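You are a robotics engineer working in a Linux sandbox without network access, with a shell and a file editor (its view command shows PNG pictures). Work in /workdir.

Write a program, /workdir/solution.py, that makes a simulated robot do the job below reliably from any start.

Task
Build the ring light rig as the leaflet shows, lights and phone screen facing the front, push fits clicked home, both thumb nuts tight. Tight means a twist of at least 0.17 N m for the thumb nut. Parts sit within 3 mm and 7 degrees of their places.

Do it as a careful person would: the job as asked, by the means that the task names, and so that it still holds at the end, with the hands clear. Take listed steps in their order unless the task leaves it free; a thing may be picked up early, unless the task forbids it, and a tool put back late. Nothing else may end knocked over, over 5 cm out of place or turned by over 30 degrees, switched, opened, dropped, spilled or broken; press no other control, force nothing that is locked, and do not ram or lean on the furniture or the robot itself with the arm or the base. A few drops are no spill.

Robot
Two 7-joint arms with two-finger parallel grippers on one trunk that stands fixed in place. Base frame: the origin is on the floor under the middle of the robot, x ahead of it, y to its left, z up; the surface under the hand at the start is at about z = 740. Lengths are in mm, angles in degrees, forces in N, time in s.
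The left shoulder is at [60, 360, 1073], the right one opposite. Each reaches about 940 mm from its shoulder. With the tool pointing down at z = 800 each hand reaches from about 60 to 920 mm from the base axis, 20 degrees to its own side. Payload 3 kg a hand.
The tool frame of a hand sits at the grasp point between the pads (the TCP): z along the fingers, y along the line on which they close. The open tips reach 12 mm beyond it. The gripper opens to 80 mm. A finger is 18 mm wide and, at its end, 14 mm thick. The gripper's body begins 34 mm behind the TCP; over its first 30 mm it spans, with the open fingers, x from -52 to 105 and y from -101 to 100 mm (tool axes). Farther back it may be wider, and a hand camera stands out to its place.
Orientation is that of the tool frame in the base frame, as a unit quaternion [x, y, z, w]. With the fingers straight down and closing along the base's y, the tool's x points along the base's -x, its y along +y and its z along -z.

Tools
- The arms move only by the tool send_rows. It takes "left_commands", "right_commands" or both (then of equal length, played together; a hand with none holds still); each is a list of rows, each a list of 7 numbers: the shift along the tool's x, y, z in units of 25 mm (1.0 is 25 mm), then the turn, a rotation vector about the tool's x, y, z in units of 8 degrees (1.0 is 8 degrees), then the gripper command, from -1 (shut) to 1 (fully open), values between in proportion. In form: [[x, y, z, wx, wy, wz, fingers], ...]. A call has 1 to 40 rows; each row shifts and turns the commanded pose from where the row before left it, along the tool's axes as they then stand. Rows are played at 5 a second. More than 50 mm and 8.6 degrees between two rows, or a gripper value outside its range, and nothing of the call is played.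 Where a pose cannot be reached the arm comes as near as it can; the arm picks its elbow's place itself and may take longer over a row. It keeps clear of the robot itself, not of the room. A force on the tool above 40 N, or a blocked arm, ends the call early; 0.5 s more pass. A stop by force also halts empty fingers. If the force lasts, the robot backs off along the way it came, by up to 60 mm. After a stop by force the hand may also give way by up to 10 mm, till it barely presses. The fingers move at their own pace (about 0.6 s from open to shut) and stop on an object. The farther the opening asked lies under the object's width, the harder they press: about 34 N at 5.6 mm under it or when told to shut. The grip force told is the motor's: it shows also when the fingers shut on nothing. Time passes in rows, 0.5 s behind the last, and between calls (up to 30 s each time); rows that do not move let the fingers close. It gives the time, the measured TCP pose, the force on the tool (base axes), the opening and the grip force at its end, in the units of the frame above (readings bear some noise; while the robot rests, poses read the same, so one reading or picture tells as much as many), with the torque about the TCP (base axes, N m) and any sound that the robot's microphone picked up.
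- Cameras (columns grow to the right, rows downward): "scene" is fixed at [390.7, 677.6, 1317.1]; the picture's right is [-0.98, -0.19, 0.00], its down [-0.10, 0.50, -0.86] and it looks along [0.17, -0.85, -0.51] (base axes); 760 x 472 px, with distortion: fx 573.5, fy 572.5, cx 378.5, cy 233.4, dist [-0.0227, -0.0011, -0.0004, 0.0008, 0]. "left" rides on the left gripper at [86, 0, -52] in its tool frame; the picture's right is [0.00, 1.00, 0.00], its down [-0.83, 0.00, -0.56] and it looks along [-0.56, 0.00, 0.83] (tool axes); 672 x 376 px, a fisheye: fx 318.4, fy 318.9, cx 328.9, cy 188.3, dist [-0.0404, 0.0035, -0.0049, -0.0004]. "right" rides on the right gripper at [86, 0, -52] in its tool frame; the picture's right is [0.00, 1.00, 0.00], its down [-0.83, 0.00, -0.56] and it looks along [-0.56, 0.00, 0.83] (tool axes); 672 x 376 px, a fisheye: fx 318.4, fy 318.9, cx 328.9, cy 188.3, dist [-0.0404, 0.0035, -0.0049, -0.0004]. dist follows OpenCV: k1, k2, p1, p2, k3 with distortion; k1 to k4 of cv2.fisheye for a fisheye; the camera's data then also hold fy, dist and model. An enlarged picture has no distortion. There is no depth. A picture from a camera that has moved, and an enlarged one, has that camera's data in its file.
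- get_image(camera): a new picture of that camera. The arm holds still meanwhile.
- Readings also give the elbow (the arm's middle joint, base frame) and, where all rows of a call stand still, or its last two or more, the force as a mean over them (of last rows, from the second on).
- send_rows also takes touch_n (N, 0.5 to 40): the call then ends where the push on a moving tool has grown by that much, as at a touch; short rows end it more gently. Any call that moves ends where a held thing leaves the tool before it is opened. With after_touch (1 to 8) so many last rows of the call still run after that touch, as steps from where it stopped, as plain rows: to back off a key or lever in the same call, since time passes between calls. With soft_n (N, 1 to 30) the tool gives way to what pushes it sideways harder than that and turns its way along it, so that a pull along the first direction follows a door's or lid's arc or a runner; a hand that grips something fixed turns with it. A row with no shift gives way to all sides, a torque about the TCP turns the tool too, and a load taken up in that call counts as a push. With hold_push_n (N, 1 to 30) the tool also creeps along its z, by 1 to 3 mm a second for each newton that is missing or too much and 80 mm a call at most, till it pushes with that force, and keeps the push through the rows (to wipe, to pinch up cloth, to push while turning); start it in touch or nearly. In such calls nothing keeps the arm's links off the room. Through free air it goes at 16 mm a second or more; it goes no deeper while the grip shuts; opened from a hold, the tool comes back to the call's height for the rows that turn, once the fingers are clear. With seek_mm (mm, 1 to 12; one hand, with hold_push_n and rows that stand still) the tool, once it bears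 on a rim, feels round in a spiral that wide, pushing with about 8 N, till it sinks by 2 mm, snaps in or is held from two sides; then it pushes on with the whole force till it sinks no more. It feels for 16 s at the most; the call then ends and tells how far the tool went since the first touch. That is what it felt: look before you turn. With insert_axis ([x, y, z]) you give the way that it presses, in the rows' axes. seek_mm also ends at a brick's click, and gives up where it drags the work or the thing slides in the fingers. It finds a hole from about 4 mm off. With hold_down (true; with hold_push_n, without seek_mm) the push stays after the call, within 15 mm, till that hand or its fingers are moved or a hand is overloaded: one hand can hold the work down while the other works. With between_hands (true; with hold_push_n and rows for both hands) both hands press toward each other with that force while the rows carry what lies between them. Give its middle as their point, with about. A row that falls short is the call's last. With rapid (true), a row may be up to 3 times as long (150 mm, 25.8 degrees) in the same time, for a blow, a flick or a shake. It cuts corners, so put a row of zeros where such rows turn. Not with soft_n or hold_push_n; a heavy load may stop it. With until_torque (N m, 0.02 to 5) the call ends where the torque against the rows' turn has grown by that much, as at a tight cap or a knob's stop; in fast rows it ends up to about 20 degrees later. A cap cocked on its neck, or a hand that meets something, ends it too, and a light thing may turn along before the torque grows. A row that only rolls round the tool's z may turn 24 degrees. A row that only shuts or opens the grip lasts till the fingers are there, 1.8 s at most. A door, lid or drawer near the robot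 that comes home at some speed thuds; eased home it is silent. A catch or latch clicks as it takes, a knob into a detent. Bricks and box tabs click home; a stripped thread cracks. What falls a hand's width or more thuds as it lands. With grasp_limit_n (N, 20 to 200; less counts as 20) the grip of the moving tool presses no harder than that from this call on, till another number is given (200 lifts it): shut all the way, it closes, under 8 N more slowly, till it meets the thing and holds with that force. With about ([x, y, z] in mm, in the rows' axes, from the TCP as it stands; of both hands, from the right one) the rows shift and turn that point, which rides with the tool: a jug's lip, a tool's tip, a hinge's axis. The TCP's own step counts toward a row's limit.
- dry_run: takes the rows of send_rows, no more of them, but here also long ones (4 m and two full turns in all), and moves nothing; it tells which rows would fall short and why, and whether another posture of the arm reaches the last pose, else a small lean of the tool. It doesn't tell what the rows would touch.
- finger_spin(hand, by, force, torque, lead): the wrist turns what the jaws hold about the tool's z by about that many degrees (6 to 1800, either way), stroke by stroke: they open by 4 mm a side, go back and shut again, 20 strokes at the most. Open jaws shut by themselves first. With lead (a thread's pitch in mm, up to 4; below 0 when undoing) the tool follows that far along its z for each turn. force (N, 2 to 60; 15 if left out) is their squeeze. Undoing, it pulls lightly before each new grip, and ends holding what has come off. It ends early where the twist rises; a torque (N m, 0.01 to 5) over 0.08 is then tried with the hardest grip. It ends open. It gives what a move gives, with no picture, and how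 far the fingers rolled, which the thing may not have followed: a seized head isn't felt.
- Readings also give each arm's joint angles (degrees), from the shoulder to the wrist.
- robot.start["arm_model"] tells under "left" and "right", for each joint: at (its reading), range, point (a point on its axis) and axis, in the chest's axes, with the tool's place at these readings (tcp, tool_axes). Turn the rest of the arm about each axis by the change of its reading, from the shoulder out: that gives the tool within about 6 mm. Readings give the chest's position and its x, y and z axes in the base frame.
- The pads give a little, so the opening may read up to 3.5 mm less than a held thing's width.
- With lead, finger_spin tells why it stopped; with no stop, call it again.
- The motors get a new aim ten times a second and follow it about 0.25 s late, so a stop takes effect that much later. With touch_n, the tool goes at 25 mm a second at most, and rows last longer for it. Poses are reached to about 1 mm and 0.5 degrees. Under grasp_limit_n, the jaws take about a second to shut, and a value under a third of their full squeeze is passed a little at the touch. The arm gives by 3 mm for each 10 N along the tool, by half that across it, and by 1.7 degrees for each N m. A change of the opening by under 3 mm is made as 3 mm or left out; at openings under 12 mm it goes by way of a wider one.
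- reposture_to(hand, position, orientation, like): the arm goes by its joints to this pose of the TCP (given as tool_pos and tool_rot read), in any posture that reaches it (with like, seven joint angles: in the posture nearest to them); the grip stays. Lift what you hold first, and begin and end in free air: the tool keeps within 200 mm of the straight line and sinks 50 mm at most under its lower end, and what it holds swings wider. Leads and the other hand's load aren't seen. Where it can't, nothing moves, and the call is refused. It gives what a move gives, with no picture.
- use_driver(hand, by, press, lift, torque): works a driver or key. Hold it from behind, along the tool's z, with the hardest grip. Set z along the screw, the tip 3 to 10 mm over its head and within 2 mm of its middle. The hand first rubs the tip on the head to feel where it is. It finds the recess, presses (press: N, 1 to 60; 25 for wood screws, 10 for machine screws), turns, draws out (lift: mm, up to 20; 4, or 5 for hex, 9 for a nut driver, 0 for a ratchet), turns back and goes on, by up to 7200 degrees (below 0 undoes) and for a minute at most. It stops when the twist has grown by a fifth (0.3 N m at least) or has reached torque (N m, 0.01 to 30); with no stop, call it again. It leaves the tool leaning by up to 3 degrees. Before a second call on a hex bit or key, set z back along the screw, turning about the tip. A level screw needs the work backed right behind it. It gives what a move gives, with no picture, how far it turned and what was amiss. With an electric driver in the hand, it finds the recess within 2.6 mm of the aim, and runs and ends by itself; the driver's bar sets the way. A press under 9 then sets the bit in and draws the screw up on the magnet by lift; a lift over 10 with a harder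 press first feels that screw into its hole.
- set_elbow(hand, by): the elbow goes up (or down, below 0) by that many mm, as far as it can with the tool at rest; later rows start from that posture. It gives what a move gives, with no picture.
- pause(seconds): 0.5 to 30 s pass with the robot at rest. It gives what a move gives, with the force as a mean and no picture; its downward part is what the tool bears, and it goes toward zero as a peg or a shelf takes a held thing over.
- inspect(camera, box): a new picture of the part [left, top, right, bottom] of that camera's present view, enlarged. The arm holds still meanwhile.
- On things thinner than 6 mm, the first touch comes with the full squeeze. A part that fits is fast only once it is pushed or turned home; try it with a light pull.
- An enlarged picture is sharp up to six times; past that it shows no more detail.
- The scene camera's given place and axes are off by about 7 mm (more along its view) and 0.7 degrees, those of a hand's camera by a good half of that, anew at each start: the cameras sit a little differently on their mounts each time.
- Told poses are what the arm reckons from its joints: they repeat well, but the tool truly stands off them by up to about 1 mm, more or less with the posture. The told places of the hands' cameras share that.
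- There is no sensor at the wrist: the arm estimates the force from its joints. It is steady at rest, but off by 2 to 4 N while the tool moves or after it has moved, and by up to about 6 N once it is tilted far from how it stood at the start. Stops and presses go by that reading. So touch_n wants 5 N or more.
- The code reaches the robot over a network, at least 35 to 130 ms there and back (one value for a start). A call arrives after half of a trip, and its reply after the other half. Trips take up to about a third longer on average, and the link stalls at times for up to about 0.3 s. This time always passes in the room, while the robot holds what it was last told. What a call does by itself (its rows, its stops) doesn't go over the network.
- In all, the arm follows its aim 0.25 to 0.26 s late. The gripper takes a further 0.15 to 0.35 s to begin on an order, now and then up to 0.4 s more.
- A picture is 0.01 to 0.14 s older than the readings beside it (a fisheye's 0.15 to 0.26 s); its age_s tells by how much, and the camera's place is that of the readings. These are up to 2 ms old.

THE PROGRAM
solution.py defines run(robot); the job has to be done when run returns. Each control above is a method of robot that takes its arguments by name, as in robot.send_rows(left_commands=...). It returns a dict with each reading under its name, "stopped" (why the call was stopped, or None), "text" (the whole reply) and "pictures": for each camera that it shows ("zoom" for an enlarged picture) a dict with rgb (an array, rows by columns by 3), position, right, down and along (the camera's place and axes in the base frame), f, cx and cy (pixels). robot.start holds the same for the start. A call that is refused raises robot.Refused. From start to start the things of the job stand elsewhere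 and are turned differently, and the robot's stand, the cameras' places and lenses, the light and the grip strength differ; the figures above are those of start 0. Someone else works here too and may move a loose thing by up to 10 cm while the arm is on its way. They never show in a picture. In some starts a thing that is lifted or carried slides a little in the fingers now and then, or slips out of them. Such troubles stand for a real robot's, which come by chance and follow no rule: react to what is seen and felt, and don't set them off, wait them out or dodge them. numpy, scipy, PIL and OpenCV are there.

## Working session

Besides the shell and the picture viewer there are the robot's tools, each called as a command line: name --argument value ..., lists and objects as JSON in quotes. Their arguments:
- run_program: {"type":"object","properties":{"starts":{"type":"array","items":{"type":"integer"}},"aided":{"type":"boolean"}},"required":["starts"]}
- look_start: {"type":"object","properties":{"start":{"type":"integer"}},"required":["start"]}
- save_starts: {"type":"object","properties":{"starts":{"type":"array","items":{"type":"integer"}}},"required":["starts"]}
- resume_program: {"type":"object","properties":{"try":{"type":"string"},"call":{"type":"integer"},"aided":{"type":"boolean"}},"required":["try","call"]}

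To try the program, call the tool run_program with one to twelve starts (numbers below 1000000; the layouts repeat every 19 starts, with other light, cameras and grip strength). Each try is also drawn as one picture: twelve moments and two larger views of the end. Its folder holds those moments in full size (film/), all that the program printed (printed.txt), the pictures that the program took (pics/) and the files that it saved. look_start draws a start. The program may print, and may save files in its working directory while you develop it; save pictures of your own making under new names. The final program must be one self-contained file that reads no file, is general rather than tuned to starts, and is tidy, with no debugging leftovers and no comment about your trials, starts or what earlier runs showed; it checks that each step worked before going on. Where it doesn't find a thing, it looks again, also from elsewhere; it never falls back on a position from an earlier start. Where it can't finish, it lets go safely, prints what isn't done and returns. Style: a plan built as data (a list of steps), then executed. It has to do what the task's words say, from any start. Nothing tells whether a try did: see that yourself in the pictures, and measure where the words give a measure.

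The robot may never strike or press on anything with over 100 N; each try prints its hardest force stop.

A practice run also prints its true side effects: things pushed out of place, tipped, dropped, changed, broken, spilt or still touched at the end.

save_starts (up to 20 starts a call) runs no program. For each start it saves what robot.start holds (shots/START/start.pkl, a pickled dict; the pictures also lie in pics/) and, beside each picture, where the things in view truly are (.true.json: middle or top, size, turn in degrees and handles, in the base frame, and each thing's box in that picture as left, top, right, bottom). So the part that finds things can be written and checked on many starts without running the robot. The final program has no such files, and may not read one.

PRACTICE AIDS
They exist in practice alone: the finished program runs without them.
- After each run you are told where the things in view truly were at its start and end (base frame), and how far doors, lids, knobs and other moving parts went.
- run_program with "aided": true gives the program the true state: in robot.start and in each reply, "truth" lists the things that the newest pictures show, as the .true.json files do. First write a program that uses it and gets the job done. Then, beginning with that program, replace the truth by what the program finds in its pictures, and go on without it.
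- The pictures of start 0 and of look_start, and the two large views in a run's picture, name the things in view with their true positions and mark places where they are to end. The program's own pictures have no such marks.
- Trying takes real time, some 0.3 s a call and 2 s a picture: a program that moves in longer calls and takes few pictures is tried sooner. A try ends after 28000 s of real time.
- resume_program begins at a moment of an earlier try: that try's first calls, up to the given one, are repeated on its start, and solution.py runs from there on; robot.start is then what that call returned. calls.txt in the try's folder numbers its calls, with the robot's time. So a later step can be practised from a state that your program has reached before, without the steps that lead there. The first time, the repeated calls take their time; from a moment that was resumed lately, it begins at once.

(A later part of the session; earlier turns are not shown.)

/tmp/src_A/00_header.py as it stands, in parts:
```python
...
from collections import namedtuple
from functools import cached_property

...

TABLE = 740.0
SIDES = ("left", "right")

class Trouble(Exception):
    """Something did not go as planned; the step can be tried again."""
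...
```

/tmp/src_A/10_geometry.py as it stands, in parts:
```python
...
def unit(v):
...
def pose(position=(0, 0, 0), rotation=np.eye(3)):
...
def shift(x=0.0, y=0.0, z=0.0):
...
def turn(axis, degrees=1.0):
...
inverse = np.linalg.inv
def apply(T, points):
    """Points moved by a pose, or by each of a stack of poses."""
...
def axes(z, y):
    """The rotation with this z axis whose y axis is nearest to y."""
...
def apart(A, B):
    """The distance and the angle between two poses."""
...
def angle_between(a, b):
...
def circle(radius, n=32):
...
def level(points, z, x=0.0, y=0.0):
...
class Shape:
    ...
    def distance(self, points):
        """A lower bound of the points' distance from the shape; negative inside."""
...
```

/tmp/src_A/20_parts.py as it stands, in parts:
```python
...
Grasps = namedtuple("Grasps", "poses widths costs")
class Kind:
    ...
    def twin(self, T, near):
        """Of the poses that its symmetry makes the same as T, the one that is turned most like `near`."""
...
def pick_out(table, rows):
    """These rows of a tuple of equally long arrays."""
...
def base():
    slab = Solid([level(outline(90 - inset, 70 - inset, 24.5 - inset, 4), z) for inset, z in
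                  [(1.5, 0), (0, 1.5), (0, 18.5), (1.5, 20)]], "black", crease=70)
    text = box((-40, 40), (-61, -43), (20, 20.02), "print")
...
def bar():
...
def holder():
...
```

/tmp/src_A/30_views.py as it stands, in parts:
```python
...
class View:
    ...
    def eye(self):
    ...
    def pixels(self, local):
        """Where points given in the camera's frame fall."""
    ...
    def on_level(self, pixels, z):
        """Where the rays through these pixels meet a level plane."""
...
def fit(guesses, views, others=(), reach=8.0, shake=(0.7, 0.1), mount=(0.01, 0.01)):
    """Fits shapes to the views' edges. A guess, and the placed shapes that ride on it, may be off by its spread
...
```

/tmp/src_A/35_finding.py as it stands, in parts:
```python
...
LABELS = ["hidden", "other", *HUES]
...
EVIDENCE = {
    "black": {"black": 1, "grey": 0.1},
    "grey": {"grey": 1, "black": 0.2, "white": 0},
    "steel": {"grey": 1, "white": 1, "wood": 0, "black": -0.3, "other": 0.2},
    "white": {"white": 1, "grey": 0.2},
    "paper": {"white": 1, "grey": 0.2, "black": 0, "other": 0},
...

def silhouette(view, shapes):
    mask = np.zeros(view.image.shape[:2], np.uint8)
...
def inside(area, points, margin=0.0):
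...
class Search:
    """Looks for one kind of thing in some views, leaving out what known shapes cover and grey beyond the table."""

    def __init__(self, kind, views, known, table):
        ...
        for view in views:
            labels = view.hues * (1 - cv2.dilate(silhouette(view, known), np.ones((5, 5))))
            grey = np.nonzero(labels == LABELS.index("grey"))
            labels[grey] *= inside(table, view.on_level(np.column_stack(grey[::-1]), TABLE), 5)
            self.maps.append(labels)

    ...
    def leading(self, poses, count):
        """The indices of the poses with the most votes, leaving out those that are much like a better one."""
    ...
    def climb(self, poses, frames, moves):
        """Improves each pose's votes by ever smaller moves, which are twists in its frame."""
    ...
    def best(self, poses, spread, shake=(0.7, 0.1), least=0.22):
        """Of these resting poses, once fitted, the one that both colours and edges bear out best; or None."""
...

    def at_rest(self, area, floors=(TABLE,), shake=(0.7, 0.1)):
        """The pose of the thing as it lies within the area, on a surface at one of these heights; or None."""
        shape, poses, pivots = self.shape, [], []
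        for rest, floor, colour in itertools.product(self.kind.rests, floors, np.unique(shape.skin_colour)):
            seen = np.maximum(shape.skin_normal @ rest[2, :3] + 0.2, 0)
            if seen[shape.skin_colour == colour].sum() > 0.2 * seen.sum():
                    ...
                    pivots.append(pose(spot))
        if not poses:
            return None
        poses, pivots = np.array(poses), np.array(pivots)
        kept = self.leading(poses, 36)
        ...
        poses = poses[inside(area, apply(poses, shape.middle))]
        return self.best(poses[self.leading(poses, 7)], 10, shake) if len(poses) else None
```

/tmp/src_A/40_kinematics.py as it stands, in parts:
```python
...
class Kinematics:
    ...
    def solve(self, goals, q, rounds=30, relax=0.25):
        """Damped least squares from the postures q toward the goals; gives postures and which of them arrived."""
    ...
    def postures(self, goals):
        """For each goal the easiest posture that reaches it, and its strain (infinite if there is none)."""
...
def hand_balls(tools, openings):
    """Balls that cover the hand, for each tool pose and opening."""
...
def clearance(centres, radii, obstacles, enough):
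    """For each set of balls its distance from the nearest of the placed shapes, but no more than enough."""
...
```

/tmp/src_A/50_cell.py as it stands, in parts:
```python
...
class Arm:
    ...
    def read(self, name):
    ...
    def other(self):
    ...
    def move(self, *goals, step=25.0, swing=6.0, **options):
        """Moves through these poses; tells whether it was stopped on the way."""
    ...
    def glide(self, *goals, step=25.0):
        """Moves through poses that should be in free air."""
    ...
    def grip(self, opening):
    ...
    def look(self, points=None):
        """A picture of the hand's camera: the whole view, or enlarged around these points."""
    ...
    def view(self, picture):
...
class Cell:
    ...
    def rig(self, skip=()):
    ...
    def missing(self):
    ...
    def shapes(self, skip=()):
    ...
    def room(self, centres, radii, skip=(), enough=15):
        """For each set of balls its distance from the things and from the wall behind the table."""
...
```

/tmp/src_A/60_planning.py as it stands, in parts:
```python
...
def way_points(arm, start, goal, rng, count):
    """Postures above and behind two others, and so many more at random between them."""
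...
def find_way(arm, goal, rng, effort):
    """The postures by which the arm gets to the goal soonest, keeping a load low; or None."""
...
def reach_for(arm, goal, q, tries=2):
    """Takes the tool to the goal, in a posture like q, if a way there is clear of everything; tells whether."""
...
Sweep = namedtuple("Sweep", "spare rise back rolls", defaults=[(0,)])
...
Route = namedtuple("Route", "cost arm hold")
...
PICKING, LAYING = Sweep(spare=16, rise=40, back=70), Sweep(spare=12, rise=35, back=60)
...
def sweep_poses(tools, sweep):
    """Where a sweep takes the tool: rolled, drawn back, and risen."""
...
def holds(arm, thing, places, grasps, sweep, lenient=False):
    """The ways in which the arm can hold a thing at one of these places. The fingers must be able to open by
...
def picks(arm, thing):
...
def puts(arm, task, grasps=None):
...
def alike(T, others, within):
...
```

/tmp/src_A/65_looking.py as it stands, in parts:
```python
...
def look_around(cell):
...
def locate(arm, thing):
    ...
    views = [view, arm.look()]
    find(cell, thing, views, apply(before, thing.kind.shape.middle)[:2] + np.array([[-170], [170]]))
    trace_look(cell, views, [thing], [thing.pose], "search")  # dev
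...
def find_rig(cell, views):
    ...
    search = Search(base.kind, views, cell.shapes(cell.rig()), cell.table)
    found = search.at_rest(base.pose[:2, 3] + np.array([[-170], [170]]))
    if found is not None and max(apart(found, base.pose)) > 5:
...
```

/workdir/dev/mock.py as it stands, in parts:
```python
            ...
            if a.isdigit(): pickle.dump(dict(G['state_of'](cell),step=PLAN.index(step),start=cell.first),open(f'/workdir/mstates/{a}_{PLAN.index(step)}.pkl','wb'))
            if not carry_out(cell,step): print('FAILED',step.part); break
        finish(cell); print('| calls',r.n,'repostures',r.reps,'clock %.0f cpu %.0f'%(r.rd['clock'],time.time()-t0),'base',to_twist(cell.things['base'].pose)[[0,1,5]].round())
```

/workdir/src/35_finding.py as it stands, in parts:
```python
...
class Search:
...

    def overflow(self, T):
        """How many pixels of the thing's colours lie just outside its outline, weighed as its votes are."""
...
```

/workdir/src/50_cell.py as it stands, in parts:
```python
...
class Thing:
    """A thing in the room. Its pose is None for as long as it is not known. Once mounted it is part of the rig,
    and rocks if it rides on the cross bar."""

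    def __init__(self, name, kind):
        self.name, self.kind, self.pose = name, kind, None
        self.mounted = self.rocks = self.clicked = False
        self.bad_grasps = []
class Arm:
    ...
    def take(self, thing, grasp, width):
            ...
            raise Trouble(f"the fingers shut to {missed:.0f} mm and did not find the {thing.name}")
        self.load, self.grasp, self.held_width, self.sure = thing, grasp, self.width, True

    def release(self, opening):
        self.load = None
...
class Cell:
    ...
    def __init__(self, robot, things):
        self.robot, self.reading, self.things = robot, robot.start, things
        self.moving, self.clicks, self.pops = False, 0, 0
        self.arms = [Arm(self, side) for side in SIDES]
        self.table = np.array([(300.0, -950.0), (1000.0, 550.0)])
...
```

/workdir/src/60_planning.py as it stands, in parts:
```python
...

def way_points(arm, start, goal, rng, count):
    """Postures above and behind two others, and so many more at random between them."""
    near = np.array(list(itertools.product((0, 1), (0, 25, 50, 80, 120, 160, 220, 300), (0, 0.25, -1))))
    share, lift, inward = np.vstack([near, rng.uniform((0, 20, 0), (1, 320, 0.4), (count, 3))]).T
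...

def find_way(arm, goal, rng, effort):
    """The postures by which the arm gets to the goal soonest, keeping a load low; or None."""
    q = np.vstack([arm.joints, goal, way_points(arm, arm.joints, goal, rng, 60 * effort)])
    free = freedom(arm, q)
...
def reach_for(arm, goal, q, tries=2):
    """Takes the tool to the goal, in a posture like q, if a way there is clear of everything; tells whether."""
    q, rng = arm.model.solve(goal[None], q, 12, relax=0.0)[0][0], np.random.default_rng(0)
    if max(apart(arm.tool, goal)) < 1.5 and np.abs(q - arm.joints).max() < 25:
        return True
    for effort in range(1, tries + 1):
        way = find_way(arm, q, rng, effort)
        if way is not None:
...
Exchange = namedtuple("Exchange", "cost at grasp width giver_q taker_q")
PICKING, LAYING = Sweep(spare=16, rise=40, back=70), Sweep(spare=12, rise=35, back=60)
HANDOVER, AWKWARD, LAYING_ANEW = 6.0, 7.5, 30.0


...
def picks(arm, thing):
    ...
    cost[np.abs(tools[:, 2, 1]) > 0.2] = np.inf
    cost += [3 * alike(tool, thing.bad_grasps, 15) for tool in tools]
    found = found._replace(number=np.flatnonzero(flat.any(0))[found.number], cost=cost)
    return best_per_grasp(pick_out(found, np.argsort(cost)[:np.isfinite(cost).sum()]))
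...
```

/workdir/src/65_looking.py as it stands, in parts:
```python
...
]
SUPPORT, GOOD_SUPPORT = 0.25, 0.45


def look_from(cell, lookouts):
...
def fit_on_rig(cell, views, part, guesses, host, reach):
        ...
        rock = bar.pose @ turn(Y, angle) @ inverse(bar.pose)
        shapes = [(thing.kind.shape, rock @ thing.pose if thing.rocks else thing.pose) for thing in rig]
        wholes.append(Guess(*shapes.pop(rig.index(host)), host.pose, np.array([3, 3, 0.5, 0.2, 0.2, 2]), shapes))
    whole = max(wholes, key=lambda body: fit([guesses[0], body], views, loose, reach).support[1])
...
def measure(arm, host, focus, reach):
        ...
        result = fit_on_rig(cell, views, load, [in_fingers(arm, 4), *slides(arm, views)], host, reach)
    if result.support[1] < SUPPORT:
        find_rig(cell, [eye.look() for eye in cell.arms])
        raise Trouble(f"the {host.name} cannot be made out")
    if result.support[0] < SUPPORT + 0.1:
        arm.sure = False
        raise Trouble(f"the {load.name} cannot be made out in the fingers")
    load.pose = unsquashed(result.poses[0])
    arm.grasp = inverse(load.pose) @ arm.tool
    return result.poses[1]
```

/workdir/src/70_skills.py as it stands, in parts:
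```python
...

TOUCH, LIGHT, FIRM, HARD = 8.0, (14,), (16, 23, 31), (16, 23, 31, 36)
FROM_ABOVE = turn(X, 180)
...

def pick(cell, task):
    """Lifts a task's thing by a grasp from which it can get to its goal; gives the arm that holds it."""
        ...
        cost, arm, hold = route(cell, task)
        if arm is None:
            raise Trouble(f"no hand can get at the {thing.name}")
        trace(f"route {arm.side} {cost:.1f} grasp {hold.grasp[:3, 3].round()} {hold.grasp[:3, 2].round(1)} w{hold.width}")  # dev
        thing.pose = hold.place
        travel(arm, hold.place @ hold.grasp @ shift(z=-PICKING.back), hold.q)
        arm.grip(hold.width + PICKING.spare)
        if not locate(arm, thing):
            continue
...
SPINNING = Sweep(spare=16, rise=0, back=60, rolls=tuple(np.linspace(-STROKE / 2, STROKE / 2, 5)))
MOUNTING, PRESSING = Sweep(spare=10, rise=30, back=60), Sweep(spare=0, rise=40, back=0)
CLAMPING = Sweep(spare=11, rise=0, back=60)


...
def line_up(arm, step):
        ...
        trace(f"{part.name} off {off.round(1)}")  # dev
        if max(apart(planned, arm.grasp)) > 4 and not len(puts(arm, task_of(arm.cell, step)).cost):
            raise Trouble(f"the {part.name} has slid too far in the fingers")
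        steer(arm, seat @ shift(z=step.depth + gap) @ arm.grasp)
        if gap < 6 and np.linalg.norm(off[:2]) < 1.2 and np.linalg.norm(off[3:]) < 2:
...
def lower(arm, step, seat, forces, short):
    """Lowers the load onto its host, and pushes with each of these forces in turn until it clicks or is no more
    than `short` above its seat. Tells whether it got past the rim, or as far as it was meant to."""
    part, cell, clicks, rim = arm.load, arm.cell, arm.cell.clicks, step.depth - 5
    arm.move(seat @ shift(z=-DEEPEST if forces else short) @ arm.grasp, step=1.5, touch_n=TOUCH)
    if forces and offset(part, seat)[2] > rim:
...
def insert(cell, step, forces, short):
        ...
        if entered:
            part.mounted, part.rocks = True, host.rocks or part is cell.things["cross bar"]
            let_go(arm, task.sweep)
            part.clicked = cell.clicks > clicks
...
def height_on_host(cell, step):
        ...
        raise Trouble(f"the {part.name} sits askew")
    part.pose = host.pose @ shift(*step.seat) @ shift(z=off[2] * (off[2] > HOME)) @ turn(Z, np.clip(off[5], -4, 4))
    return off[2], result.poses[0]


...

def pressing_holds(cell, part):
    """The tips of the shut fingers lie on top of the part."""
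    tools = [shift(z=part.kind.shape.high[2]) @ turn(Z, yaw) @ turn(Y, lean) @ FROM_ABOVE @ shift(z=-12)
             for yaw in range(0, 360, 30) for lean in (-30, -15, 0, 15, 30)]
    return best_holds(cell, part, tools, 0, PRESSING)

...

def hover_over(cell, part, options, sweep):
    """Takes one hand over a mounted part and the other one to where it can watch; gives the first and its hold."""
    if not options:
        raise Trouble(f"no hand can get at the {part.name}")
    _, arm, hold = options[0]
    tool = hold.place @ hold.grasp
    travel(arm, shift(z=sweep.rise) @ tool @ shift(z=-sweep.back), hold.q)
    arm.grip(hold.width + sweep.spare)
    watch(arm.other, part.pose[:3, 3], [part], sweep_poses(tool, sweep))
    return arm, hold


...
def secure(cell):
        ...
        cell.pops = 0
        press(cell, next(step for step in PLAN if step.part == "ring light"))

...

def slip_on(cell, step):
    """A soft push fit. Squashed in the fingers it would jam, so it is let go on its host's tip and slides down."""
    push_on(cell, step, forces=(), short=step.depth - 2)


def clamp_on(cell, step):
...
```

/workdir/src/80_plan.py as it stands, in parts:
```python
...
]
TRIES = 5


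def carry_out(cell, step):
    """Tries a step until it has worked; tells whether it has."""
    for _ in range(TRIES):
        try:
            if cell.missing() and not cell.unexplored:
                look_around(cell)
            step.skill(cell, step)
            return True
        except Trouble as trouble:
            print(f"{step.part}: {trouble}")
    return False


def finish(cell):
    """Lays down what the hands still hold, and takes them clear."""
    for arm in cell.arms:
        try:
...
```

```bash
cd /workdir && cat > /tmp/ed.py <<'E'
from sub import *
F='src/35_finding.py'
sub('src/20_parts.py','''(1.5, 20)]], "black", crease=70)''','''(1.5, 20)]], "iron", crease=70)''')
sub(F,'''    "black": {"black": 1, "grey": 0.1},
''','''    "black": {"black": 1, "grey": 0.1},
    "iron": {"black": 1, "grey": 0.1},
''')
put(F,'silhouette','''
def silhouette(view, shapes, colours=EVIDENCE):
    """The pixels that the placed shapes' solids of these colours take up."""
    mask = np.zeros(view.image.shape[:2], np.uint8)
    for solid, T in [(solid, T) for shape, T in shapes for solid in shape.solids if solid.colour in colours]:
        corners = apply(inverse(view.camera) @ T, solid.points)
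        points = np.vstack([corners, (corners + np.roll(corners, 1, 0)) / 2])
        points = points[points[:, 2] > 5]
        if len(points):
            cv2.fillConvexPoly(mask, cv2.convexHull(view.pixels(points).round().astype(np.int32)), 1)
    return mask
''')
sub(F,'''    """Looks for one kind of thing in some views, leaving out what known shapes cover and grey beyond the table."""
''','''    """Looks for one kind of thing in some views. It leaves out grey and black beyond the table, and what the known
    shapes cover; of the base's iron only the black, for things may fall onto it."""
''')
sub(F,'''            labels = view.hues * (1 - cv2.dilate(silhouette(view, known), np.ones((5, 5))))
            grey = np.nonzero(labels == LABELS.index("grey"))
            labels[grey] *= inside(table, view.on_level(np.column_stack(grey[::-1]), TABLE), 5)
''','''            iron, rest = (cv2.dilate(silhouette(view, known, colours), np.ones((5, 5)))
                          for colours in ({"iron"}, set(EVIDENCE) - {"iron"}))
            labels = view.hues * (1 - (rest | iron & (view.hues == LABELS.index("black"))))
            dull = np.nonzero((labels == LABELS.index("grey")) | (labels == LABELS.index("black")))
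            labels[dull] *= inside(table, view.on_level(np.column_stack(dull[::-1]), TABLE), 5)
''')
sub(F,'''    def at_rest(self, area, floors=(TABLE,), shake=(0.7, 0.1)):
        """The pose of the thing as it lies within the area, on a surface at one of these heights; or None."""
        shape, poses, pivots = self.shape, [], []
        for rest, floor, colour in itertools.product(self.kind.rests, floors, np.unique(shape.skin_colour)):
''','''    def candidates(self, area, floor=TABLE):
        """The likeliest poses of the thing as it lies within the area, on a surface at this height."""
        shape, poses, pivots = self.shape, [], []
        for rest, colour in itertools.product(self.kind.rests, np.unique(shape.skin_colour)):
''')
sub(F,'''        if not poses:
            return None
''','''        if not poses:
            return []
''')
sub(F,'''        return self.best(poses[self.leading(poses, 7)], 10, shake) if len(poses) else None
''','''        return list(poses[self.leading(poses, 7)]) if len(poses) else []
''')
L='src/65_looking.py'
put(L,'find','''
def seats(cell, thing):
    """The poses in which a part would stand on its peg, stud or socket, if that is on the rig."""
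    return [cell.things[step.host].pose @ shift(*step.seat) @ shift(z=z) for step in PLAN
            if step.part == thing.name and step.host and cell.things[step.host].mounted for z in range(0, step.depth, 4)]


def find(cell, thing, views, area=None, shake=(1, 0.15)):
    """Searches the views for a thing that lies on the table or on the base, or has fallen onto its seat."""
    search, base = Search(thing.kind, views, cell.shapes([thing]), cell.table), cell.things["base"]
    area = cell.table if area is None else np.clip(area, *cell.table)
    poses, seated = search.candidates(area), seats(cell, thing)
    if thing.kind.light and not cell.unexplored and base.pose is not None:
        under = lambda T: apply(inverse(base.pose), apply(T, thing.kind.weight_at)) * (1, 1, 0) + 10 * Z
        poses += [T for T in search.candidates(np.clip(near(base, 115), *area), TABLE + base.kind.shape.solids[0].points[:, 2].max())
                  if base.kind.shape.distance(under(T)[None]) < 0]
    thing.pose = search.best(poses + seated, 10, shake)
    if thing.pose is not None and alike(thing.pose, [thing.kind.twin(T, thing.pose) for T in seated], 16):
        cell.mount(thing)
    if thing.name == "phone" and thing.pose is not None and thing.pose[2, 2] > 0.9 and not thing.mounted:
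        cell.things["phone rest"].pose = thing.pose @ shift(z=TABLE - thing.pose[2, 3])


def near(thing, reach):
    """The area within this reach of a thing's middle."""
    return apply(thing.pose, thing.kind.shape.middle)[:2] + np.array([[-reach], [reach]])
''')
sub(L,'''    find(cell, thing, views, apply(before, thing.kind.shape.middle)[:2] + np.array([[-170], [170]]))''','''    find(cell, thing, views, near(thing, 170))''')
sub(L,'''    found = search.at_rest(base.pose[:2, 3] + np.array([[-170], [170]]))''','''    found = search.best(search.candidates(near(base, 170)), 10)''')
E
PYTHONPATH=dev python3 /tmp/ed.py
cat > /tmp/t.py <<'E'
import sys; sys.path.insert(0,'/workdir/dev')
from mock import *
import lib
exec(compile(open('/workdir/src/30_views.py').read(),'v','exec'),G)
run,k,name=sys.argv[1],int(sys.argv[2]),sys.argv[3]
cell,_=cell_of(f'runs/{run}/look{k:03}.pkl'); d=load_look(run,k)
G['DEBUG']=True
thing=cell.things[name]; thing.pose=None; t=time.time()
G['find'](cell,thing,d['views']); print(time.time()-t, thing.pose is not None and apply(thing.pose,thing.kind.shape.middle), [ (t['centre'],t['yaw']) for t in d['truth'] if t['name']==name])
s=G['Search'](thing.kind,d['views'],cell.shapes([thing]),cell.table)
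pal=np.array([(0,0,0),(255,0,255),(60,120,180),(60,60,60),(150,150,150),(255,255,255),(0,0,255),(255,0,0),(0,255,255),(200,150,255)],np.uint8)
cv2.imwrite('/tmp/a.png',np.vstack([np.hstack([pal[s.maps[i]],d['views'][i].image[...,::-1].astype(np.uint8)]) for i in (0,3)]))
E
export OMP_NUM_THREADS=1 OPENBLAS_NUM_THREADS=1; python3 /tmp/t.py 029_start17 33 microphone
```

```text
    [613.22 -65.86 775.5 ] [0. 0. 1.] -4 327 0.58 0.26 22
    [629.32 -31.55 750.85] [ 0. -1.  0.] 137 300 0.97 0.32 25
    [615.19 -23.6  750.85] [ 0. -1.  0.] 151 240 0.85 0.17 6
    [632.61 -32.93 750.85] [ 0. -1.  0.] 131 270 0.89 0.39 33
    [624.88 -30.04 750.85] [ 0. -1.  0.] 143 316 0.93 0.29 24
    [609.9  -21.76 750.85] [ 0. -1.  0.] 168 255 0.91 0.22 11
    [609.74 -23.02 750.85] [ 0. -1.  0.] 173 278 0.91 0.19 8
    [627.18 -42.02 770.85] [ 0. -1.  0.] 130 438 0.84 0.46 92
    [627.38 -42.01 770.85] [ 0. -1.  0.] 130 431 0.83 0.42 77
    [621.04 -36.78 770.85] [ 0. -1.  0.] 156 408 0.95 0.24 23
    [596.28 -43.52 770.85] [ 0. -1.  0.] -124 358 0.92 0.28 28
    [597.26 -40.87 770.85] [ 0. -1.  0.] -135 373 0.95 0.30 34
    [590.12 -54.53 770.85] [ 0. -1.  0.] -93 356 0.92 0.21 16
    [590.05 -55.54 770.85] [ 0. -1.  0.] -89 365 0.93 0.22 18
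    [646.19  86.94 903.5 ] [0. 0. 1.] -129 -24 -0.03 0.29 -3
    [646.14  88.22 907.5 ] [0. 0. 1.] -121 -85 -0.09 0.26 -6
    [646.    87.17 911.5 ] [0. 0. 1.] -120 -119 -0.12 0.25 -8
    [646.69  86.98 915.5 ] [0. 0. 1.] -128 -186 -0.16 0.24 -11
    [646.79  77.82 919.5 ] [0. 0. 1.] -119 -177 -0.13 0.24 -10
    [646.67  83.21 923.5 ] [0. 0. 1.] -121 -286 -0.20 0.23 -15
    [647.46  85.13 927.5 ] [0. 0. 1.] -120 -385 -0.25 0.24 -23
3.928401470184326 [627.18 -42.02 770.85] [([627.0, -43.0, 771.0], 129.0)]
```

```bash
cd /workdir && cat > /tmp/ed.py <<'E'
from sub import *
F,C,P,L,S,R=('src/%s.py'%n for n in('35_finding','50_cell','60_planning','65_looking','70_skills','80_plan'))
sub(F,'''    """Looks for one kind of thing in some views. It leaves out grey and black beyond the table, and what the known
    shapes cover; of the base's iron only the black, for things may fall onto it."""

    def __init__(self, kind, views, known, table):
''','''    """Looks for one kind of thing in some views. It leaves out dull hues beyond the table, and what the known
    shapes cover; of the base's iron only the black, for things may fall onto it."""

    def __init__(self, kind, views, known, table, dull=("grey", "black")):
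''')
sub(F,'''            dull = np.nonzero((labels == LABELS.index("grey")) | (labels == LABELS.index("black")))
            labels[dull] *= inside(table, view.on_level(np.column_stack(dull[::-1]), TABLE), 5)
''','''            doubtful = np.nonzero(np.isin(labels, [LABELS.index(hue) for hue in dull]))
            labels[doubtful] *= inside(table, view.on_level(np.column_stack(doubtful[::-1]), TABLE), 5)
''')
sub(F,'''    def overflow(self, T):''','''    def facing(self, T):
        """The pose, or its half turn about z if the colours clearly speak for that."""
        both = np.array([T, T @ turn(Z, 180)])
        votes, shown = self.votes(both, 3000)
        trace(f"facing {(votes / (shown[0] + 1e-9)).round(2)}")  # dev
        return both[int(votes[1] - votes[0] > 0.15 * shown[0])]

    def overflow(self, T):''')
sub(C,'''    """A thing in the room. Its pose is None for as long as it is not known. Once mounted it is part of the rig,
    and rocks if it rides on the cross bar."""
''','''    """A thing in the room. Its pose is None for as long as it is not known. Once mounted it is part of the rig."""
''')
sub(C,'self.mounted = self.rocks = self.clicked = False','self.mounted = self.clicked = False')
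sub(C,'''        self.load, self.grasp, self.held_width, self.sure = thing, grasp, self.width, True
''','''        self.load, self.grasp, self.held_width, self.sure = thing, grasp, self.width, True
        thing.mounted = False
''')
sub(C,'''        self.moving, self.clicks, self.pops = False, 0, 0
''','''        self.moving, self.clicks, self.pops, self.rng = False, 0, 0, np.random.default_rng(0)
''')
sub(P,'def way_points(arm, start, goal, rng, count):\n    """Postures above and behind two others, and so many more at random between them."""\n','def way_points(arm, start, goal, count):\n    """Postures above and behind two others, and so many more at random between them."""\n    rng = arm.cell.rng\n')
sub(P,'def find_way(arm, goal, rng, effort):','def find_way(arm, goal, effort):')
sub(P,'way_points(arm, arm.joints, goal, rng, 60 * effort)','way_points(arm, arm.joints, goal, 60 * effort)')
sub(P,'    q, rng = arm.model.solve(goal[None], q, 12, relax=0.0)[0][0], np.random.default_rng(0)\n','    q = arm.model.solve(goal[None], q, 12, relax=0.0)[0][0]\n')
sub(P,'find_way(arm, q, rng, effort)','find_way(arm, q, effort)')
put(P,'travel','''
def make_way_to(arm, goal, q):
    """Like reach_for, but the other hand makes room if it has to; this one first, if it boxes that in."""
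    if reach_for(arm, goal, q, tries=1):
        return True
    if not arm.other.load and not park(arm.other, tries=2) and park(arm):
        park(arm.other)
    return reach_for(arm, goal, q, tries=4)


def travel(arm, goal, q):
    if not make_way_to(arm, goal, q):
        raise Trouble(f"the {arm.side} arm finds no clear way")
''')
put(P,'park','''
def park(arm, tries=4):
    """Takes a hand up and out to its own side; tells whether it got there."""
    goal = pose((380, 1.3 * arm.model.shoulder[1], 1120), axes(-Z, Y))
    return reach_for(arm, goal, arm.model.postures([goal])[0][0], tries)
''')
sub(P,'''    cost += [3 * alike(tool, thing.bad_grasps, 15) for tool in tools]
''','''    cost += [3 * sum(alike(tool, [bad], 15) for bad in thing.bad_grasps) for tool in tools]
''')
put(L,'seats','''
def step_of(thing):
    return next((step for step in PLAN if step.part == thing.name), Step(None, thing.name))


def seats(cell, thing):
    """The poses in which a part would stand on its peg, stud or socket, if that is on the rig."""
    step = step_of(thing)
    if not step.host or not cell.things[step.host].mounted:
        return []
    return [cell.things[step.host].pose @ shift(*step.seat) @ shift(z=z) for z in range(0, step.depth, 4)]


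def on_base(search, base, area):
    """The likeliest poses of a thing that lies on the base, within the area."""
    poses = search.candidates(np.clip(near(base, 115), *area), TABLE + BASE_HEIGHT)
    middles = [apply(inverse(base.pose) @ T, search.kind.weight_at) for T in poses]
    return [T for T, middle in zip(poses, middles) if np.all(np.abs(middle[:2]) < base.kind.shape.high[:2])]
''')
put(L,'find','''
def find(cell, thing, views, area=None, shake=(1, 0.15)):
    """Searches the views for a thing that lies on the table or on the base, or has fallen onto its seat."""
    search, base = Search(thing.kind, views, cell.shapes([thing]), cell.table), cell.things["base"]
    area = cell.table if area is None else np.clip(area, *cell.table)
    poses, seated = search.candidates(area), seats(cell, thing)
    if not cell.unexplored and thing is not base and base.pose is not None:
        poses += on_base(search, base, area)
    found = thing.pose = search.best(poses + seated, 10, shake)
    thing.mounted = found is not None and alike(found, [thing.kind.twin(T, found) for T in seated], 16)
    if thing.name == "phone" and found is not None and found[2, 2] > 0.9 and not thing.mounted:
        cell.things["phone rest"].pose = found @ shift(z=TABLE - found[2, 3])
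''')
sub('src/00_header.py','TABLE = 740.0\n','TABLE, BASE_HEIGHT = 740.0, 20.0\n')
sub(L,'''        shapes = [(thing.kind.shape, rock @ thing.pose if thing.rocks else thing.pose) for thing in rig]
''','''        shapes = [(thing.kind.shape, thing.pose if thing.name in STEADY else rock @ thing.pose) for thing in rig]
''')
sub(L,'SUPPORT, GOOD_SUPPORT = 0.25, 0.45\n','SUPPORT, GOOD_SUPPORT = 0.25, 0.45\nSTEADY = ("base", "column", "ring light")\n')
put(L,'slides','''
def search_in_hand(arm, views):
    return Search(arm.load.kind, views, arm.cell.shapes([arm.load]), arm.cell.table, dull=["grey"])


def slides(arm, views):
    """Guesses at how the load may have slid and turned, without leaving the pads."""
    search = search_in_hand(arm, views)
    starts = np.array([arm.tool @ shift(x, 0, z) @ turn(Y, a) for x in (-6, 6) for z in (-6, 6) for a in range(-60, 61, 20)])
    poses = search.climb(starts @ inverse(arm.grasp), starts, np.eye(6)[[0, 2, 4]])
    poses = poses[arm.load.kind.hull.distance((inverse(poses) @ arm.tool)[:, :3, 3]) < 12]
    return [in_fingers(arm, 6, T) for T in poses[search.leading(poses, 4)]] if len(poses) else []
''')
sub(L,'''    if result.support[1] < SUPPORT:
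        find_rig(cell, [eye.look() for eye in cell.arms])
        raise Trouble(f"the {host.name} cannot be made out")
    if result.support[0] < SUPPORT + 0.1:
        arm.sure = False
        raise Trouble(f"the {load.name} cannot be made out in the fingers")
    load.pose = unsquashed(result.poses[0])
''','''    arm.sure = result.support[0] > SUPPORT + 0.1
    if result.support[1] < SUPPORT:
        find_rig(cell, views[2:])
        raise Trouble(f"the {host.name} cannot be made out")
    if not arm.sure:
        raise Trouble(f"the {load.name} cannot be made out in the fingers")
    load.pose = search_in_hand(arm, views).facing(unsquashed(result.poses[0]))
''')
sub(S,'''def pick(cell, task):''','''def fingertips_at(spot, leans):
    """Tool poses from above in which the tips of the shut fingers end at a spot."""
    return np.array([pose(spot) @ turn(Z, yaw) @ turn(Y, lean) @ FROM_ABOVE @ shift(z=-12)
                     for yaw in range(0, 360, 30) for lean in leans])


def shoves(cell, thing, stroke):
    """The holds of the shut fingers behind a thing from which they can push it by this stroke."""
    points, middle = apply(thing.pose, thing.kind.outer_points), apply(thing.pose, thing.kind.weight_at)
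    path = apply(np.array([shift(*stroke * share + 3 * Z) for share in (0.3, 0.6, 1.0)]), points)
    if not inside(cell.table, path, 20).all() or cell.room(path, np.zeros(len(points)), [thing]).min() < 0:
        return []
    behind = middle + unit(stroke) * (np.min((points - middle) @ unit(stroke)) - 20)
    tools = fingertips_at((*behind[:2], points[:, 2].min() + 8), range(-45, 46, 15))
    tools = tools[clearance(*hand_balls(tools, 0), [(thing.kind.hull, thing.pose)], 3) > 2]
    grasps, found = Grasps(inverse(thing.pose) @ tools, np.zeros(len(tools)), np.zeros(len(tools))), []
    for arm in cell.arms:
        starts, ends = (holds(arm, thing, (T @ thing.pose)[None], grasps, PRESSING) for T in (shift(), shift(*stroke)))
        found += [Route(starts.cost[k], arm, pick_out(starts, k)) for k in np.flatnonzero(np.isin(starts.number, ends.number))[:1]]
    return found


def shove(cell, thing):
    """Pushes a thing that no hand can grasp toward where one can."""
    here, options = thing.pose, []
    for stroke in level(circle(90, 12), 0):
        found = shoves(cell, thing, stroke)
        thing.pose = shift(*0.85 * stroke) @ here
        after = min(picks(arm, thing).cost.min(initial=20) for arm in cell.arms) + thing.pose[0, 3] / 100 if found else 0
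        options += [(cost + after, arm, hold, stroke) for cost, arm, hold in found]
        thing.pose = here
    if not options:
        raise Trouble(f"no hand can get at the {thing.name}")
    _, arm, hold, stroke = min(options, key=lambda option: option[0])
    tool = hold.place @ hold.grasp
    trace(f"shove {arm.side} {stroke} from {tool[:3, 3]} {tool[:3, 2]}")  # dev
    arm.grip(0)
    travel(arm, shift(z=PRESSING.rise) @ tool, hold.q)
    arm.move(tool, shift(*stroke) @ tool, step=5, touch_n=TOUCH)
    thing.pose = shift(*0.85 * (arm.tool - tool)[:3, 3] * (1, 1, 0)) @ here
    arm.glide(shift(*PRESSING.rise * Z - 0.1 * stroke) @ arm.tool, step=10)
    arm.grip(60)
    locate(arm, thing)


def pick(cell, task):''')
sub(S,'''        if arm is None:
            raise Trouble(f"no hand can get at the {thing.name}")
        trace(f"route''','''        if arm is None:
            shove(cell, thing)
            continue
        trace(f"route''')
sub(S,'''        travel(arm, hold.place @ hold.grasp @ shift(z=-PICKING.back), hold.q)
        arm.grip(hold.width + PICKING.spare)
''','''        if not make_way_to(arm, hold.place @ hold.grasp @ shift(z=-PICKING.back), hold.q):
            thing.bad_grasps.append(hold.place @ hold.grasp)
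            continue
        arm.grip(hold.width + PICKING.spare)
''')
sub(S,'''        if max(apart(planned, arm.grasp)) > 4 and not len(puts(arm, task_of(arm.cell, step)).cost):
            raise Trouble(f"the {part.name} has slid too far in the fingers")
''','''        slid, turned = apart(inverse(planned), inverse(arm.grasp))
        if turned > 15 or max(slid, turned) > 4 and not len(puts(arm, task_of(arm.cell, step)).cost):
            raise Trouble(f"the {part.name} does not sit in the fingers as planned")
''')
sub(S,'''    than `short` above its seat. Tells whether it got past the rim, or as far as it was meant to."""
    part, cell, clicks, rim = arm.load, arm.cell, arm.cell.clicks, step.depth - 5
''','''    than `short` above its seat. Tells whether it got past the rim, or as far as it was meant to. A soft load would
    jam while it is squashed, so from the host's tip on the fingers only guide it."""
    part, cell, clicks, rim = arm.load, arm.cell, arm.cell.clicks, step.depth - 5
    if part.kind.soft:
        arm.move(seat @ shift(z=step.depth - 2) @ arm.grasp, step=1.5, touch_n=TOUCH)
        arm.grip(part.kind.pinches[0].width + 1)
''')
sub(S,'''            part.mounted, part.rocks = True, host.rocks or part is cell.things["cross bar"]
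''','''            part.mounted = True
''')
sub(S,'''    part.pose = host.pose @ shift(*step.seat) @ shift(z=off[2] * (off[2] > HOME)) @ turn(Z, np.clip(off[5], -4, 4))
    return off[2], result.poses[0]
''','''    height = 0.0 if part.clicked and (off[2] < 2 * HOME or result.support[0] < SUPPORT + 0.1) else off[2]
    part.pose = host.pose @ shift(*step.seat) @ shift(z=height * (height > HOME)) @ turn(Z, np.clip(off[5], -4, 4))
    return height, result.poses[0]
''')
put(S,'pressing_holds','''
def pressing_holds(cell, part):
    """The tips of the shut fingers lie on top of the part."""
    return best_holds(cell, part, fingertips_at(part.kind.shape.high * Z, range(-30, 31, 15)), 0, PRESSING)
''')
put(S,'hover_over','''
def hover_over(cell, part, options, sweep):
    """Takes one hand over a mounted part and the other one to where it can watch; gives the first and its hold."""
    for _, arm, hold in options:
        tool = hold.place @ hold.grasp
        if make_way_to(arm, shift(z=sweep.rise) @ tool @ shift(z=-sweep.back), hold.q):
            arm.grip(hold.width + sweep.spare)
            watch(arm.other, part.pose[:3, 3], [part], sweep_poses(tool, sweep))
            return arm, hold
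    raise Trouble(f"no hand can get at the {part.name}")
''')
sub(S,'''press(cell, next(step for step in PLAN if step.part == "ring light"))''','''press(cell, step_of(cell.things["ring light"]))''')
put(S,'slip_on','''
def slip_on(cell, step):
    """A soft push fit. It slides down its host, and a light press clicks it home."""
    push_on(cell, step, forces=(), short=4, means=(partial(press, forces=GENTLE),))
''')
sub(S,'''TOUCH, LIGHT, FIRM, HARD = 8.0, (14,), (16, 23, 31), (16, 23, 31, 36)''','''TOUCH, LIGHT, GENTLE, FIRM, HARD = 8.0, (14,), (14, 19, 25), (16, 23, 31), (16, 23, 31, 36)''')
sub(S,'''PICKING''','''PICKING''') if False else None
sub(S,'''MOUNTING, PRESSING = Sweep(spare=10, rise=30, back=60), Sweep(spare=0, rise=40, back=0)
CLAMPING = Sweep(spare=11, rise=0, back=60)
''','''MOUNTING, CLAMPING = Sweep(spare=10, rise=30, back=60), Sweep(spare=11, rise=0, back=60)
''')
sub(P,'''PICKING, LAYING = Sweep(spare=16, rise=40, back=70), Sweep(spare=12, rise=35, back=60)
''','''PICKING, LAYING = Sweep(spare=16, rise=40, back=70), Sweep(spare=12, rise=35, back=60)
PRESSING = Sweep(spare=0, rise=40, back=0)
''')
sub('src/00_header.py','from functools import cached_property','from functools import cached_property, partial')
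sub(R,'TRIES = 5','TRIES = 8')
put(R,'carry_out','''
def carry_out(cell, step):
    """Tries a step until it has worked, starting from clear of the rig once it has failed twice; tells whether it has."""
    for failures in range(TRIES):
        try:
            for arm in 2 * cell.arms:
                if failures > 1 and not arm.load:
                    park(arm)
            if cell.missing() and not cell.unexplored:
                look_around(cell)
            step.skill(cell, step)
            return True
        except Trouble as trouble:
            print(f"{step.part}: {trouble}")
    return False
''')
E
PYTHONPATH=dev python3 /tmp/ed.py && grep -n "rocks\|at_rest" src/*.py; export OMP_NUM_THREADS=1 OPENBLAS_NUM_THREADS=1; (STEP=9 python3 dev/mock.py runs/029_start18/look033.pkl -v | cut -c1-150 | head -24) ; STEP=12 python3 dev/mock.py runs/029_start28/look052.pkl | cut -c1-200
```

```text
== runs/029_start18/look033.pkl [0 t0] shove left [45.   77.94  0.  ] from [843.26  30.97 756.43] [ 0.61 -0.35 -0.71]
[0 t1061]   l send_r 1  -> [819.7, 147.8, 823.8] F[0.3, 1.3, 1.7] M[-0.26, 0.14, -0.04] w0.0/0 HEARD snap
[0 t1064]   l repost   -> [843.2614828802759, 30.966430926754697, 846.4327948949656] F[0.3, 1.3, 1.7] M[-0.26, 0.14, -0.04] w0.0/0 dq0
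[0 t1067]   l repost   -> [843.2614828802764, 30.966430926754533, 796.4327948949655] F[0.3, 1.3, 1.7] M[-0.26, 0.14, -0.04] w0.0/0 dq0
[0 t1073]   l send_r 27 {'touch_n': 8.0} -> [888.261482880276, 108.90871726735412, 756.4327948949655] F[0.3, 1.3, 1.7] M[-0.26, 0.14, -0.04] w0.0/0 HE
[0 t1074]   l send_r 5  -> [883.7614828802762, 101.11448863329414, 796.4327948949655] F[0.3, 1.3, 1.7] M[-0.26, 0.14, -0.04] w0.0/0 HEARD snap
[0 t1075]   l send_r 1  -> [883.7614828802762, 101.11448863329414, 796.4327948949655] F[0.3, 1.3, 1.7] M[-0.26, 0.14, -0.04] w60.0/0
[0 t1075] route left 11.9 grasp [ 2. -9. 36.] [-0.3  1.   0. ] w71
[0 t1078]   l repost   -> [863.4283835268689, 157.51291841263742, 806.7089492344643] F[0.3, 1.3, 1.7] M[-0.26, 0.14, -0.04] w60.0/0 dq0
[0 t1079]   l send_r 1  -> [863.4283835268686, 157.51291841263742, 806.7089492344642] F[0.3, 1.3, 1.7] M[-0.26, 0.14, -0.04] w80.0/0
[0 t1080]   l send_r 4 {'touch_n': 8.0} -> [911.0344118508149, 143.96057296177082, 757.2114745514059] F[0.3, 1.3, 1.7] M[-0.26, 0.14, -0.04] w80.0/0
[0 t1081]   l send_r 1  -> [911.034411850815, 143.96057296177085, 757.2114745514059] F[0.3, 1.3, 1.7] M[-0.26, 0.14, -0.04] w70/30 HEARD snap
[0 t1083]   l send_r 5  -> [911.034411850815, 143.96057296177085, 797.2114745514059] F[0.3, 1.3, 1.7] M[-0.26, 0.14, -0.04] w70/30
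  [handover microphone] [0 t1086]   l repost   -> [666.1809115564627, 249.78845940314721, 851.8791438333835] F[0.3, 1.3, 1.7] M[-0.26, 0.14, -0.04] w7
[0 t1089]   l repost   -> [537.5703549589645, 202.9834035560457, 921.1355213595621] F[0.3, 1.3, 1.7] M[-0.26, 0.14, -0.04] w70/30 dq0
[0 t1092]   r repost   -> [537.6756425512167, 147.7109504688409, 989.635211236019] F[0.5, -1.4, 1.8] M[-0.02, 0.08, 0.03] w41.5/0 dq0
[0 t1093]   r send_r 1  -> [537.6756425512167, 147.71095046884082, 989.6352112360191] F[0.5, -1.4, 1.8] M[-0.02, 0.08, 0.03] w36.0/0
[0 t1094]   r send_r 4 {'touch_n': 8.0} -> [541.2945457714538, 193.9035376817744, 937.1647583500558] F[0.5, -1.4, 1.8] M[-0.02, 0.08, 0.03] w36.0/0
[0 t1095]   r send_r 1  -> [541.2945457714538, 193.90353768177428, 937.1647583500556] F[0.5, -1.4, 1.8] M[-0.02, 0.08, 0.03] w21/30 HEARD snap
[0 t1096]   l send_r 1  -> [537.5703549589643, 202.98340355604566, 921.1355213595621] F[0.3, 1.3, 1.7] M[-0.26, 0.14, -0.04] w80.0/0
[0 t1097]   l send_r 6  -> [546.5245662199977, 272.3773278925907, 919.0605838022723] F[0.3, 1.3, 1.7] M[-0.26, 0.14, -0.04] w80.0/0
[0 t1100]   r repost   -> [649.4041575000423, -32.77341423828851, 975.9999999999983] F[0.5, -1.4, 1.8] M[-0.02, 0.08, 0.03] w21/30 dq0
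[0 t1103]   l repost   -> [639.4754604594756, 67.2057275871785, 984.7680402899047] F[0.3, 1.3, 1.7] M[-0.26, 0.14, -0.04] w80.0/0 dq0
[0 t1103] microphone off [ 0.  0. 56.  0.  0.  0.]
== runs/029_start28/look052.pkl r 0.6 | calls 38 repostures 18 clock 1360 cpu 6 base [ 752. -116. -120.]Traceback (most recent call last):
  File "/workdir/dev/mock.py", line 69, in <module>
    if not carry_out(cell,step): print('FAILED',step.part); break
           ~~~~~~~~~^^^^^^^^^^^
  File "/workdir/src/80_plan.py", line 41, in carry_out
    step.skill(cell, step)
    ~~~~~~~~~~^^^^^^^^^^^^
  File "/workdir/src/70_skills.py", line 476, in push_on
    insert(cell, step, forces, short)
    ~~~~~~^^^^^^^^^^^^^^^^^^^^^^^^^^^
  File "/workdir/src/70_skills.py", line 333, in insert
    arm, place = bring(cell, task)
                 ~~~~~^^^^^^^^^^^^
  File "/workdir/src/70_skills.py", line 118, in bring
    arm = cell.holder(task.thing) or pick(cell, task)
                                     ~~~~^^^^^^^^^^^^
  File "/workdir/src/70_skills.py", line 75, in pick
    trace(f"route {arm.side} {cost:.1f} grasp {hold.grasp[:3, 3].round()} {hold.grasp[:3, 2].round(1)} w{hold.width}")  # dev
    ~~~~~^^^^^^^^^^^^^^^^^^^^^^^^^^^^^^^^^^^^^^^^^^^^^^^^^^^^^^^^^^^^^^^^^^^^^^^^^^^^^^^^^^^^^^^^^^^^^^^^^^^^^^^^^^^^^
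  File "<string>", line 6, in trace
  File "<string>", line 8, in print
BrokenPipeError: [Errno 32] Broken pipe
Exception ignored on flushing sys.stdout:
BrokenPipeError: [Errno 32] Broken pipe
```

```bash
cd /workdir && cat > /tmp/ed.py <<'E'
from sub import *
sub('src/70_skills.py','slid, turned = apart(inverse(planned), inverse(arm.grasp))','slid, turned = apart(planned, arm.grasp)')
E
PYTHONPATH=dev python3 /tmp/ed.py
cat > dev/real.py <<'E'
"""the mock's cell with the real perception"""
from mock import *
for _f in ('30_views','65_looking'): exec(compile(open(f'/workdir/src/{_f}.py').read(),_f,'exec'),G)
G['trace']=lambda t:0
def looks(pattern,word):
    import re
    for tr in sorted(glob.glob(f'/workdir/runs/{pattern}/trace.txt')):
        for l in open(tr):
            m=re.search(r'#(\d+) '+word,l)
            if m: yield tr.split('/')[-2],int(m.group(1)),l
E
cat > /tmp/t1.py <<'E'
import sys; sys.path.insert(0,'/workdir/dev')
from real import *
# facing
import collections; st=collections.defaultdict(list)
for run,k,l in looks('029*','fit'):
    if not any(n in l.split(': ')[1][:12] for n in('phone [','ring light')): continue
    cell,_=cell_of(f'runs/{run}/look{k:03}.pkl'); d=load_look(run,k)
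    arm=cell.holder(cell.things[d['things'][0]])
    if not arm: continue
    s=G['search_in_hand'](arm,d['views']); T=d['poses'][0]
    v,sh=s.votes(np.array([T,T@turn(Z,180)]),3000); st[d['things'][0]].append((run[9:],k,round((v[1]-v[0])/sh[0],2)))
for n in st: print(n,' '.join(f'{a}:{b}={c}' for a,b,c in st[n]))
E
cat > /tmp/t2.py <<'E'
import sys; sys.path.insert(0,'/workdir/dev')
from real import *
for run,k,l in looks('029*','survey'):
    if k!=1: continue
    cell,_=cell_of(f'runs/{run}/look{k:03}.pkl'); d=load_look(run,k); t0=time.time()
    for t in cell.things.values(): t.pose=None
    cell.unexplored=[(kind_of('base').shape,shift(z=-500))]
    for t in cell.missing(): G['find'](cell,t,d['views'])
    bad=[]
    for n,t in cell.things.items():
        if t.pose is None: bad.append(n+' NONE'); continue
        refs=[T for m,T in d['at'].items() if m[-9:]==n[-9:] and T is not None]
        e=min(np.linalg.norm(apply(t.pose,t.kind.shape.middle)-apply(T,t.kind.shape.middle))+angle_between(t.pose[:3,2],T[:3,2]) for T in refs)
        if e>6: bad.append(f'{n} {e:.0f}')
    print(run,len(d['views']),bad,f'{time.time()-t0:.0f}s',flush=True)
E
export OMP_NUM_THREADS=1 OPENBLAS_NUM_THREADS=1; (python3 /tmp/t1.py > /tmp/o1.txt 2>&1 &) ; python3 /tmp/t2.py 2>&1 | cut -c1-200; cat /tmp/o1.txt | cut -c1-1200
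```

```text
029_start17 5 ['second thumb nut 181'] 22s
029_start18 5 ['first thumb nut 180', 'column 196'] 20s
029_start19 5 [] 19s
029_start20 5 [] 20s
029_start21 5 ['column NONE'] 22s
029_start22 5 [] 22s
029_start24 5 [] 20s
029_start26 5 [] 22s
029_start28 5 [] 19s
029_start30 5 [] 19s
029_start31 5 ['fill light NONE', 'column 292'] 19s
029_start6 5 ['column NONE'] 19s
microphone 19:36=0.03 19:37=0.01 20:33=-0.09 20:34=-0.07 20:35=-0.11 21:46=0.01 21:47=0.01 22:42=-0.03 22:43=-0.01 24:36=0.0 24:37=-0.01 26:36=-0.05 26:37=-0.01 28:36=0.02 28:37=0.03 30:32=0.0 30:33=0.19 31:32=-0.13 31:33=0.08 6:32=0.0 6:33=0.0
ring light 19:47=-0.64 19:48=-0.74 19:49=-0.81 20:50=-0.97 20:51=-1.1 20:52=-1.03 21:61=-0.72 21:62=-0.66 21:63=-0.88 21:64=-0.76 21:65=-0.86 22:51=-0.74 22:52=-0.73 22:53=-0.72 24:47=-0.79 24:48=-0.78 24:49=-0.78 24:50=-0.77 26:50=-0.75 26:51=-0.83 28:45=-0.93 28:46=-1.0 31:42=-0.94 31:43=-0.87 6:42=-0.91 6:43=-0.78
phone 19:58=-1.68 19:59=-1.67 19:60=-1.66 19:61=-1.7 20:61=-1.06 20:62=-0.85 21:76=1.28 21:77=1.17 22:62=-1.43 22:63=-1.23 24:59=-0.96 24:60=-0.6 26:60=-1.56 26:61=-1.41 28:57=-1.69 28:58=-1.63 31:52=-1.41 31:53=-1.34 6:52=-1.56 6:53=-1.31
```

```bash
cd /workdir && sed -i 's/votes\[1\] - votes\[0\] > 0.15 \* shown\[0\]/votes[1] - votes[0] > 0.4 * shown[0]/' src/35_finding.py && cat > /tmp/t3.py <<'E'
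import sys; sys.path.insert(0,'/workdir/dev')
from real import *
old=sys.argv[1]=='old'
if old:
    for _f in ('35_finding','65_looking'): exec(compile(open(f'/tmp/src_A/{_f}.py').read(),_f,'exec'),G)
    G['VOTES']['iron']=G['VOTES']['black']
for run in ['029_start'+a for a in sys.argv[2:]]:
    k=1
    cell,_=cell_of(f'runs/{run}/look{k:03}.pkl'); d=load_look(run,k); t0=time.time()
    for t in cell.things.values(): t.pose=None
    cell.unexplored=[(kind_of('base').shape,shift(z=-500))]
    for t in cell.missing(): G['find'](cell,t,d['views'])
    bad=[]
    for n,t in cell.things.items():
        if t.pose is None: bad.append(n+' NONE'); continue
        refs=[T for m,T in d['at'].items() if m[-9:]==n[-9:] and T is not None]
        e=min(np.linalg.norm(apply(t.pose,t.kind.shape.middle)-apply(T,t.kind.shape.middle))+angle_between(t.pose[:3,2],T[:3,2]) for T in refs)
        if e>6: bad.append(f'{n} {e:.0f} {apply(t.pose,t.kind.shape.middle).round()}')
    print(sys.argv[1],run,len(d['views']),bad,f'{time.time()-t0:.0f}s',flush=True)
E
export OMP_NUM_THREADS=1 OPENBLAS_NUM_THREADS=1; (python3 /tmp/t3.py old 17 18 21 31 6 > /tmp/o1.txt 2>&1 &) ; python3 /tmp/t3.py new 17 18 21 31 6 2>&1 | cut -c1-200; cat /tmp/o1.txt | cut -c1-1200
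```

```text
new 029_start17 5 ['second thumb nut 181 [405. -71. 748.]'] 19s
new 029_start18 5 ['first thumb nut 180 [506.  20. 748.]', 'column 196 [ 470. -162.  752.]'] 18s
new 029_start21 5 ['column NONE'] 19s
new 029_start31 5 ['fill light NONE', 'column 292 [438. -67. 752.]'] 19s
new 029_start6 5 ['column NONE'] 21s
old 029_start17 5 ['second thumb nut 181 [405. -71. 748.]'] 20s
old 029_start18 5 ['first thumb nut 180 [506.  20. 748.]'] 19s
old 029_start21 5 [] 19s
old 029_start31 5 [] 20s
```

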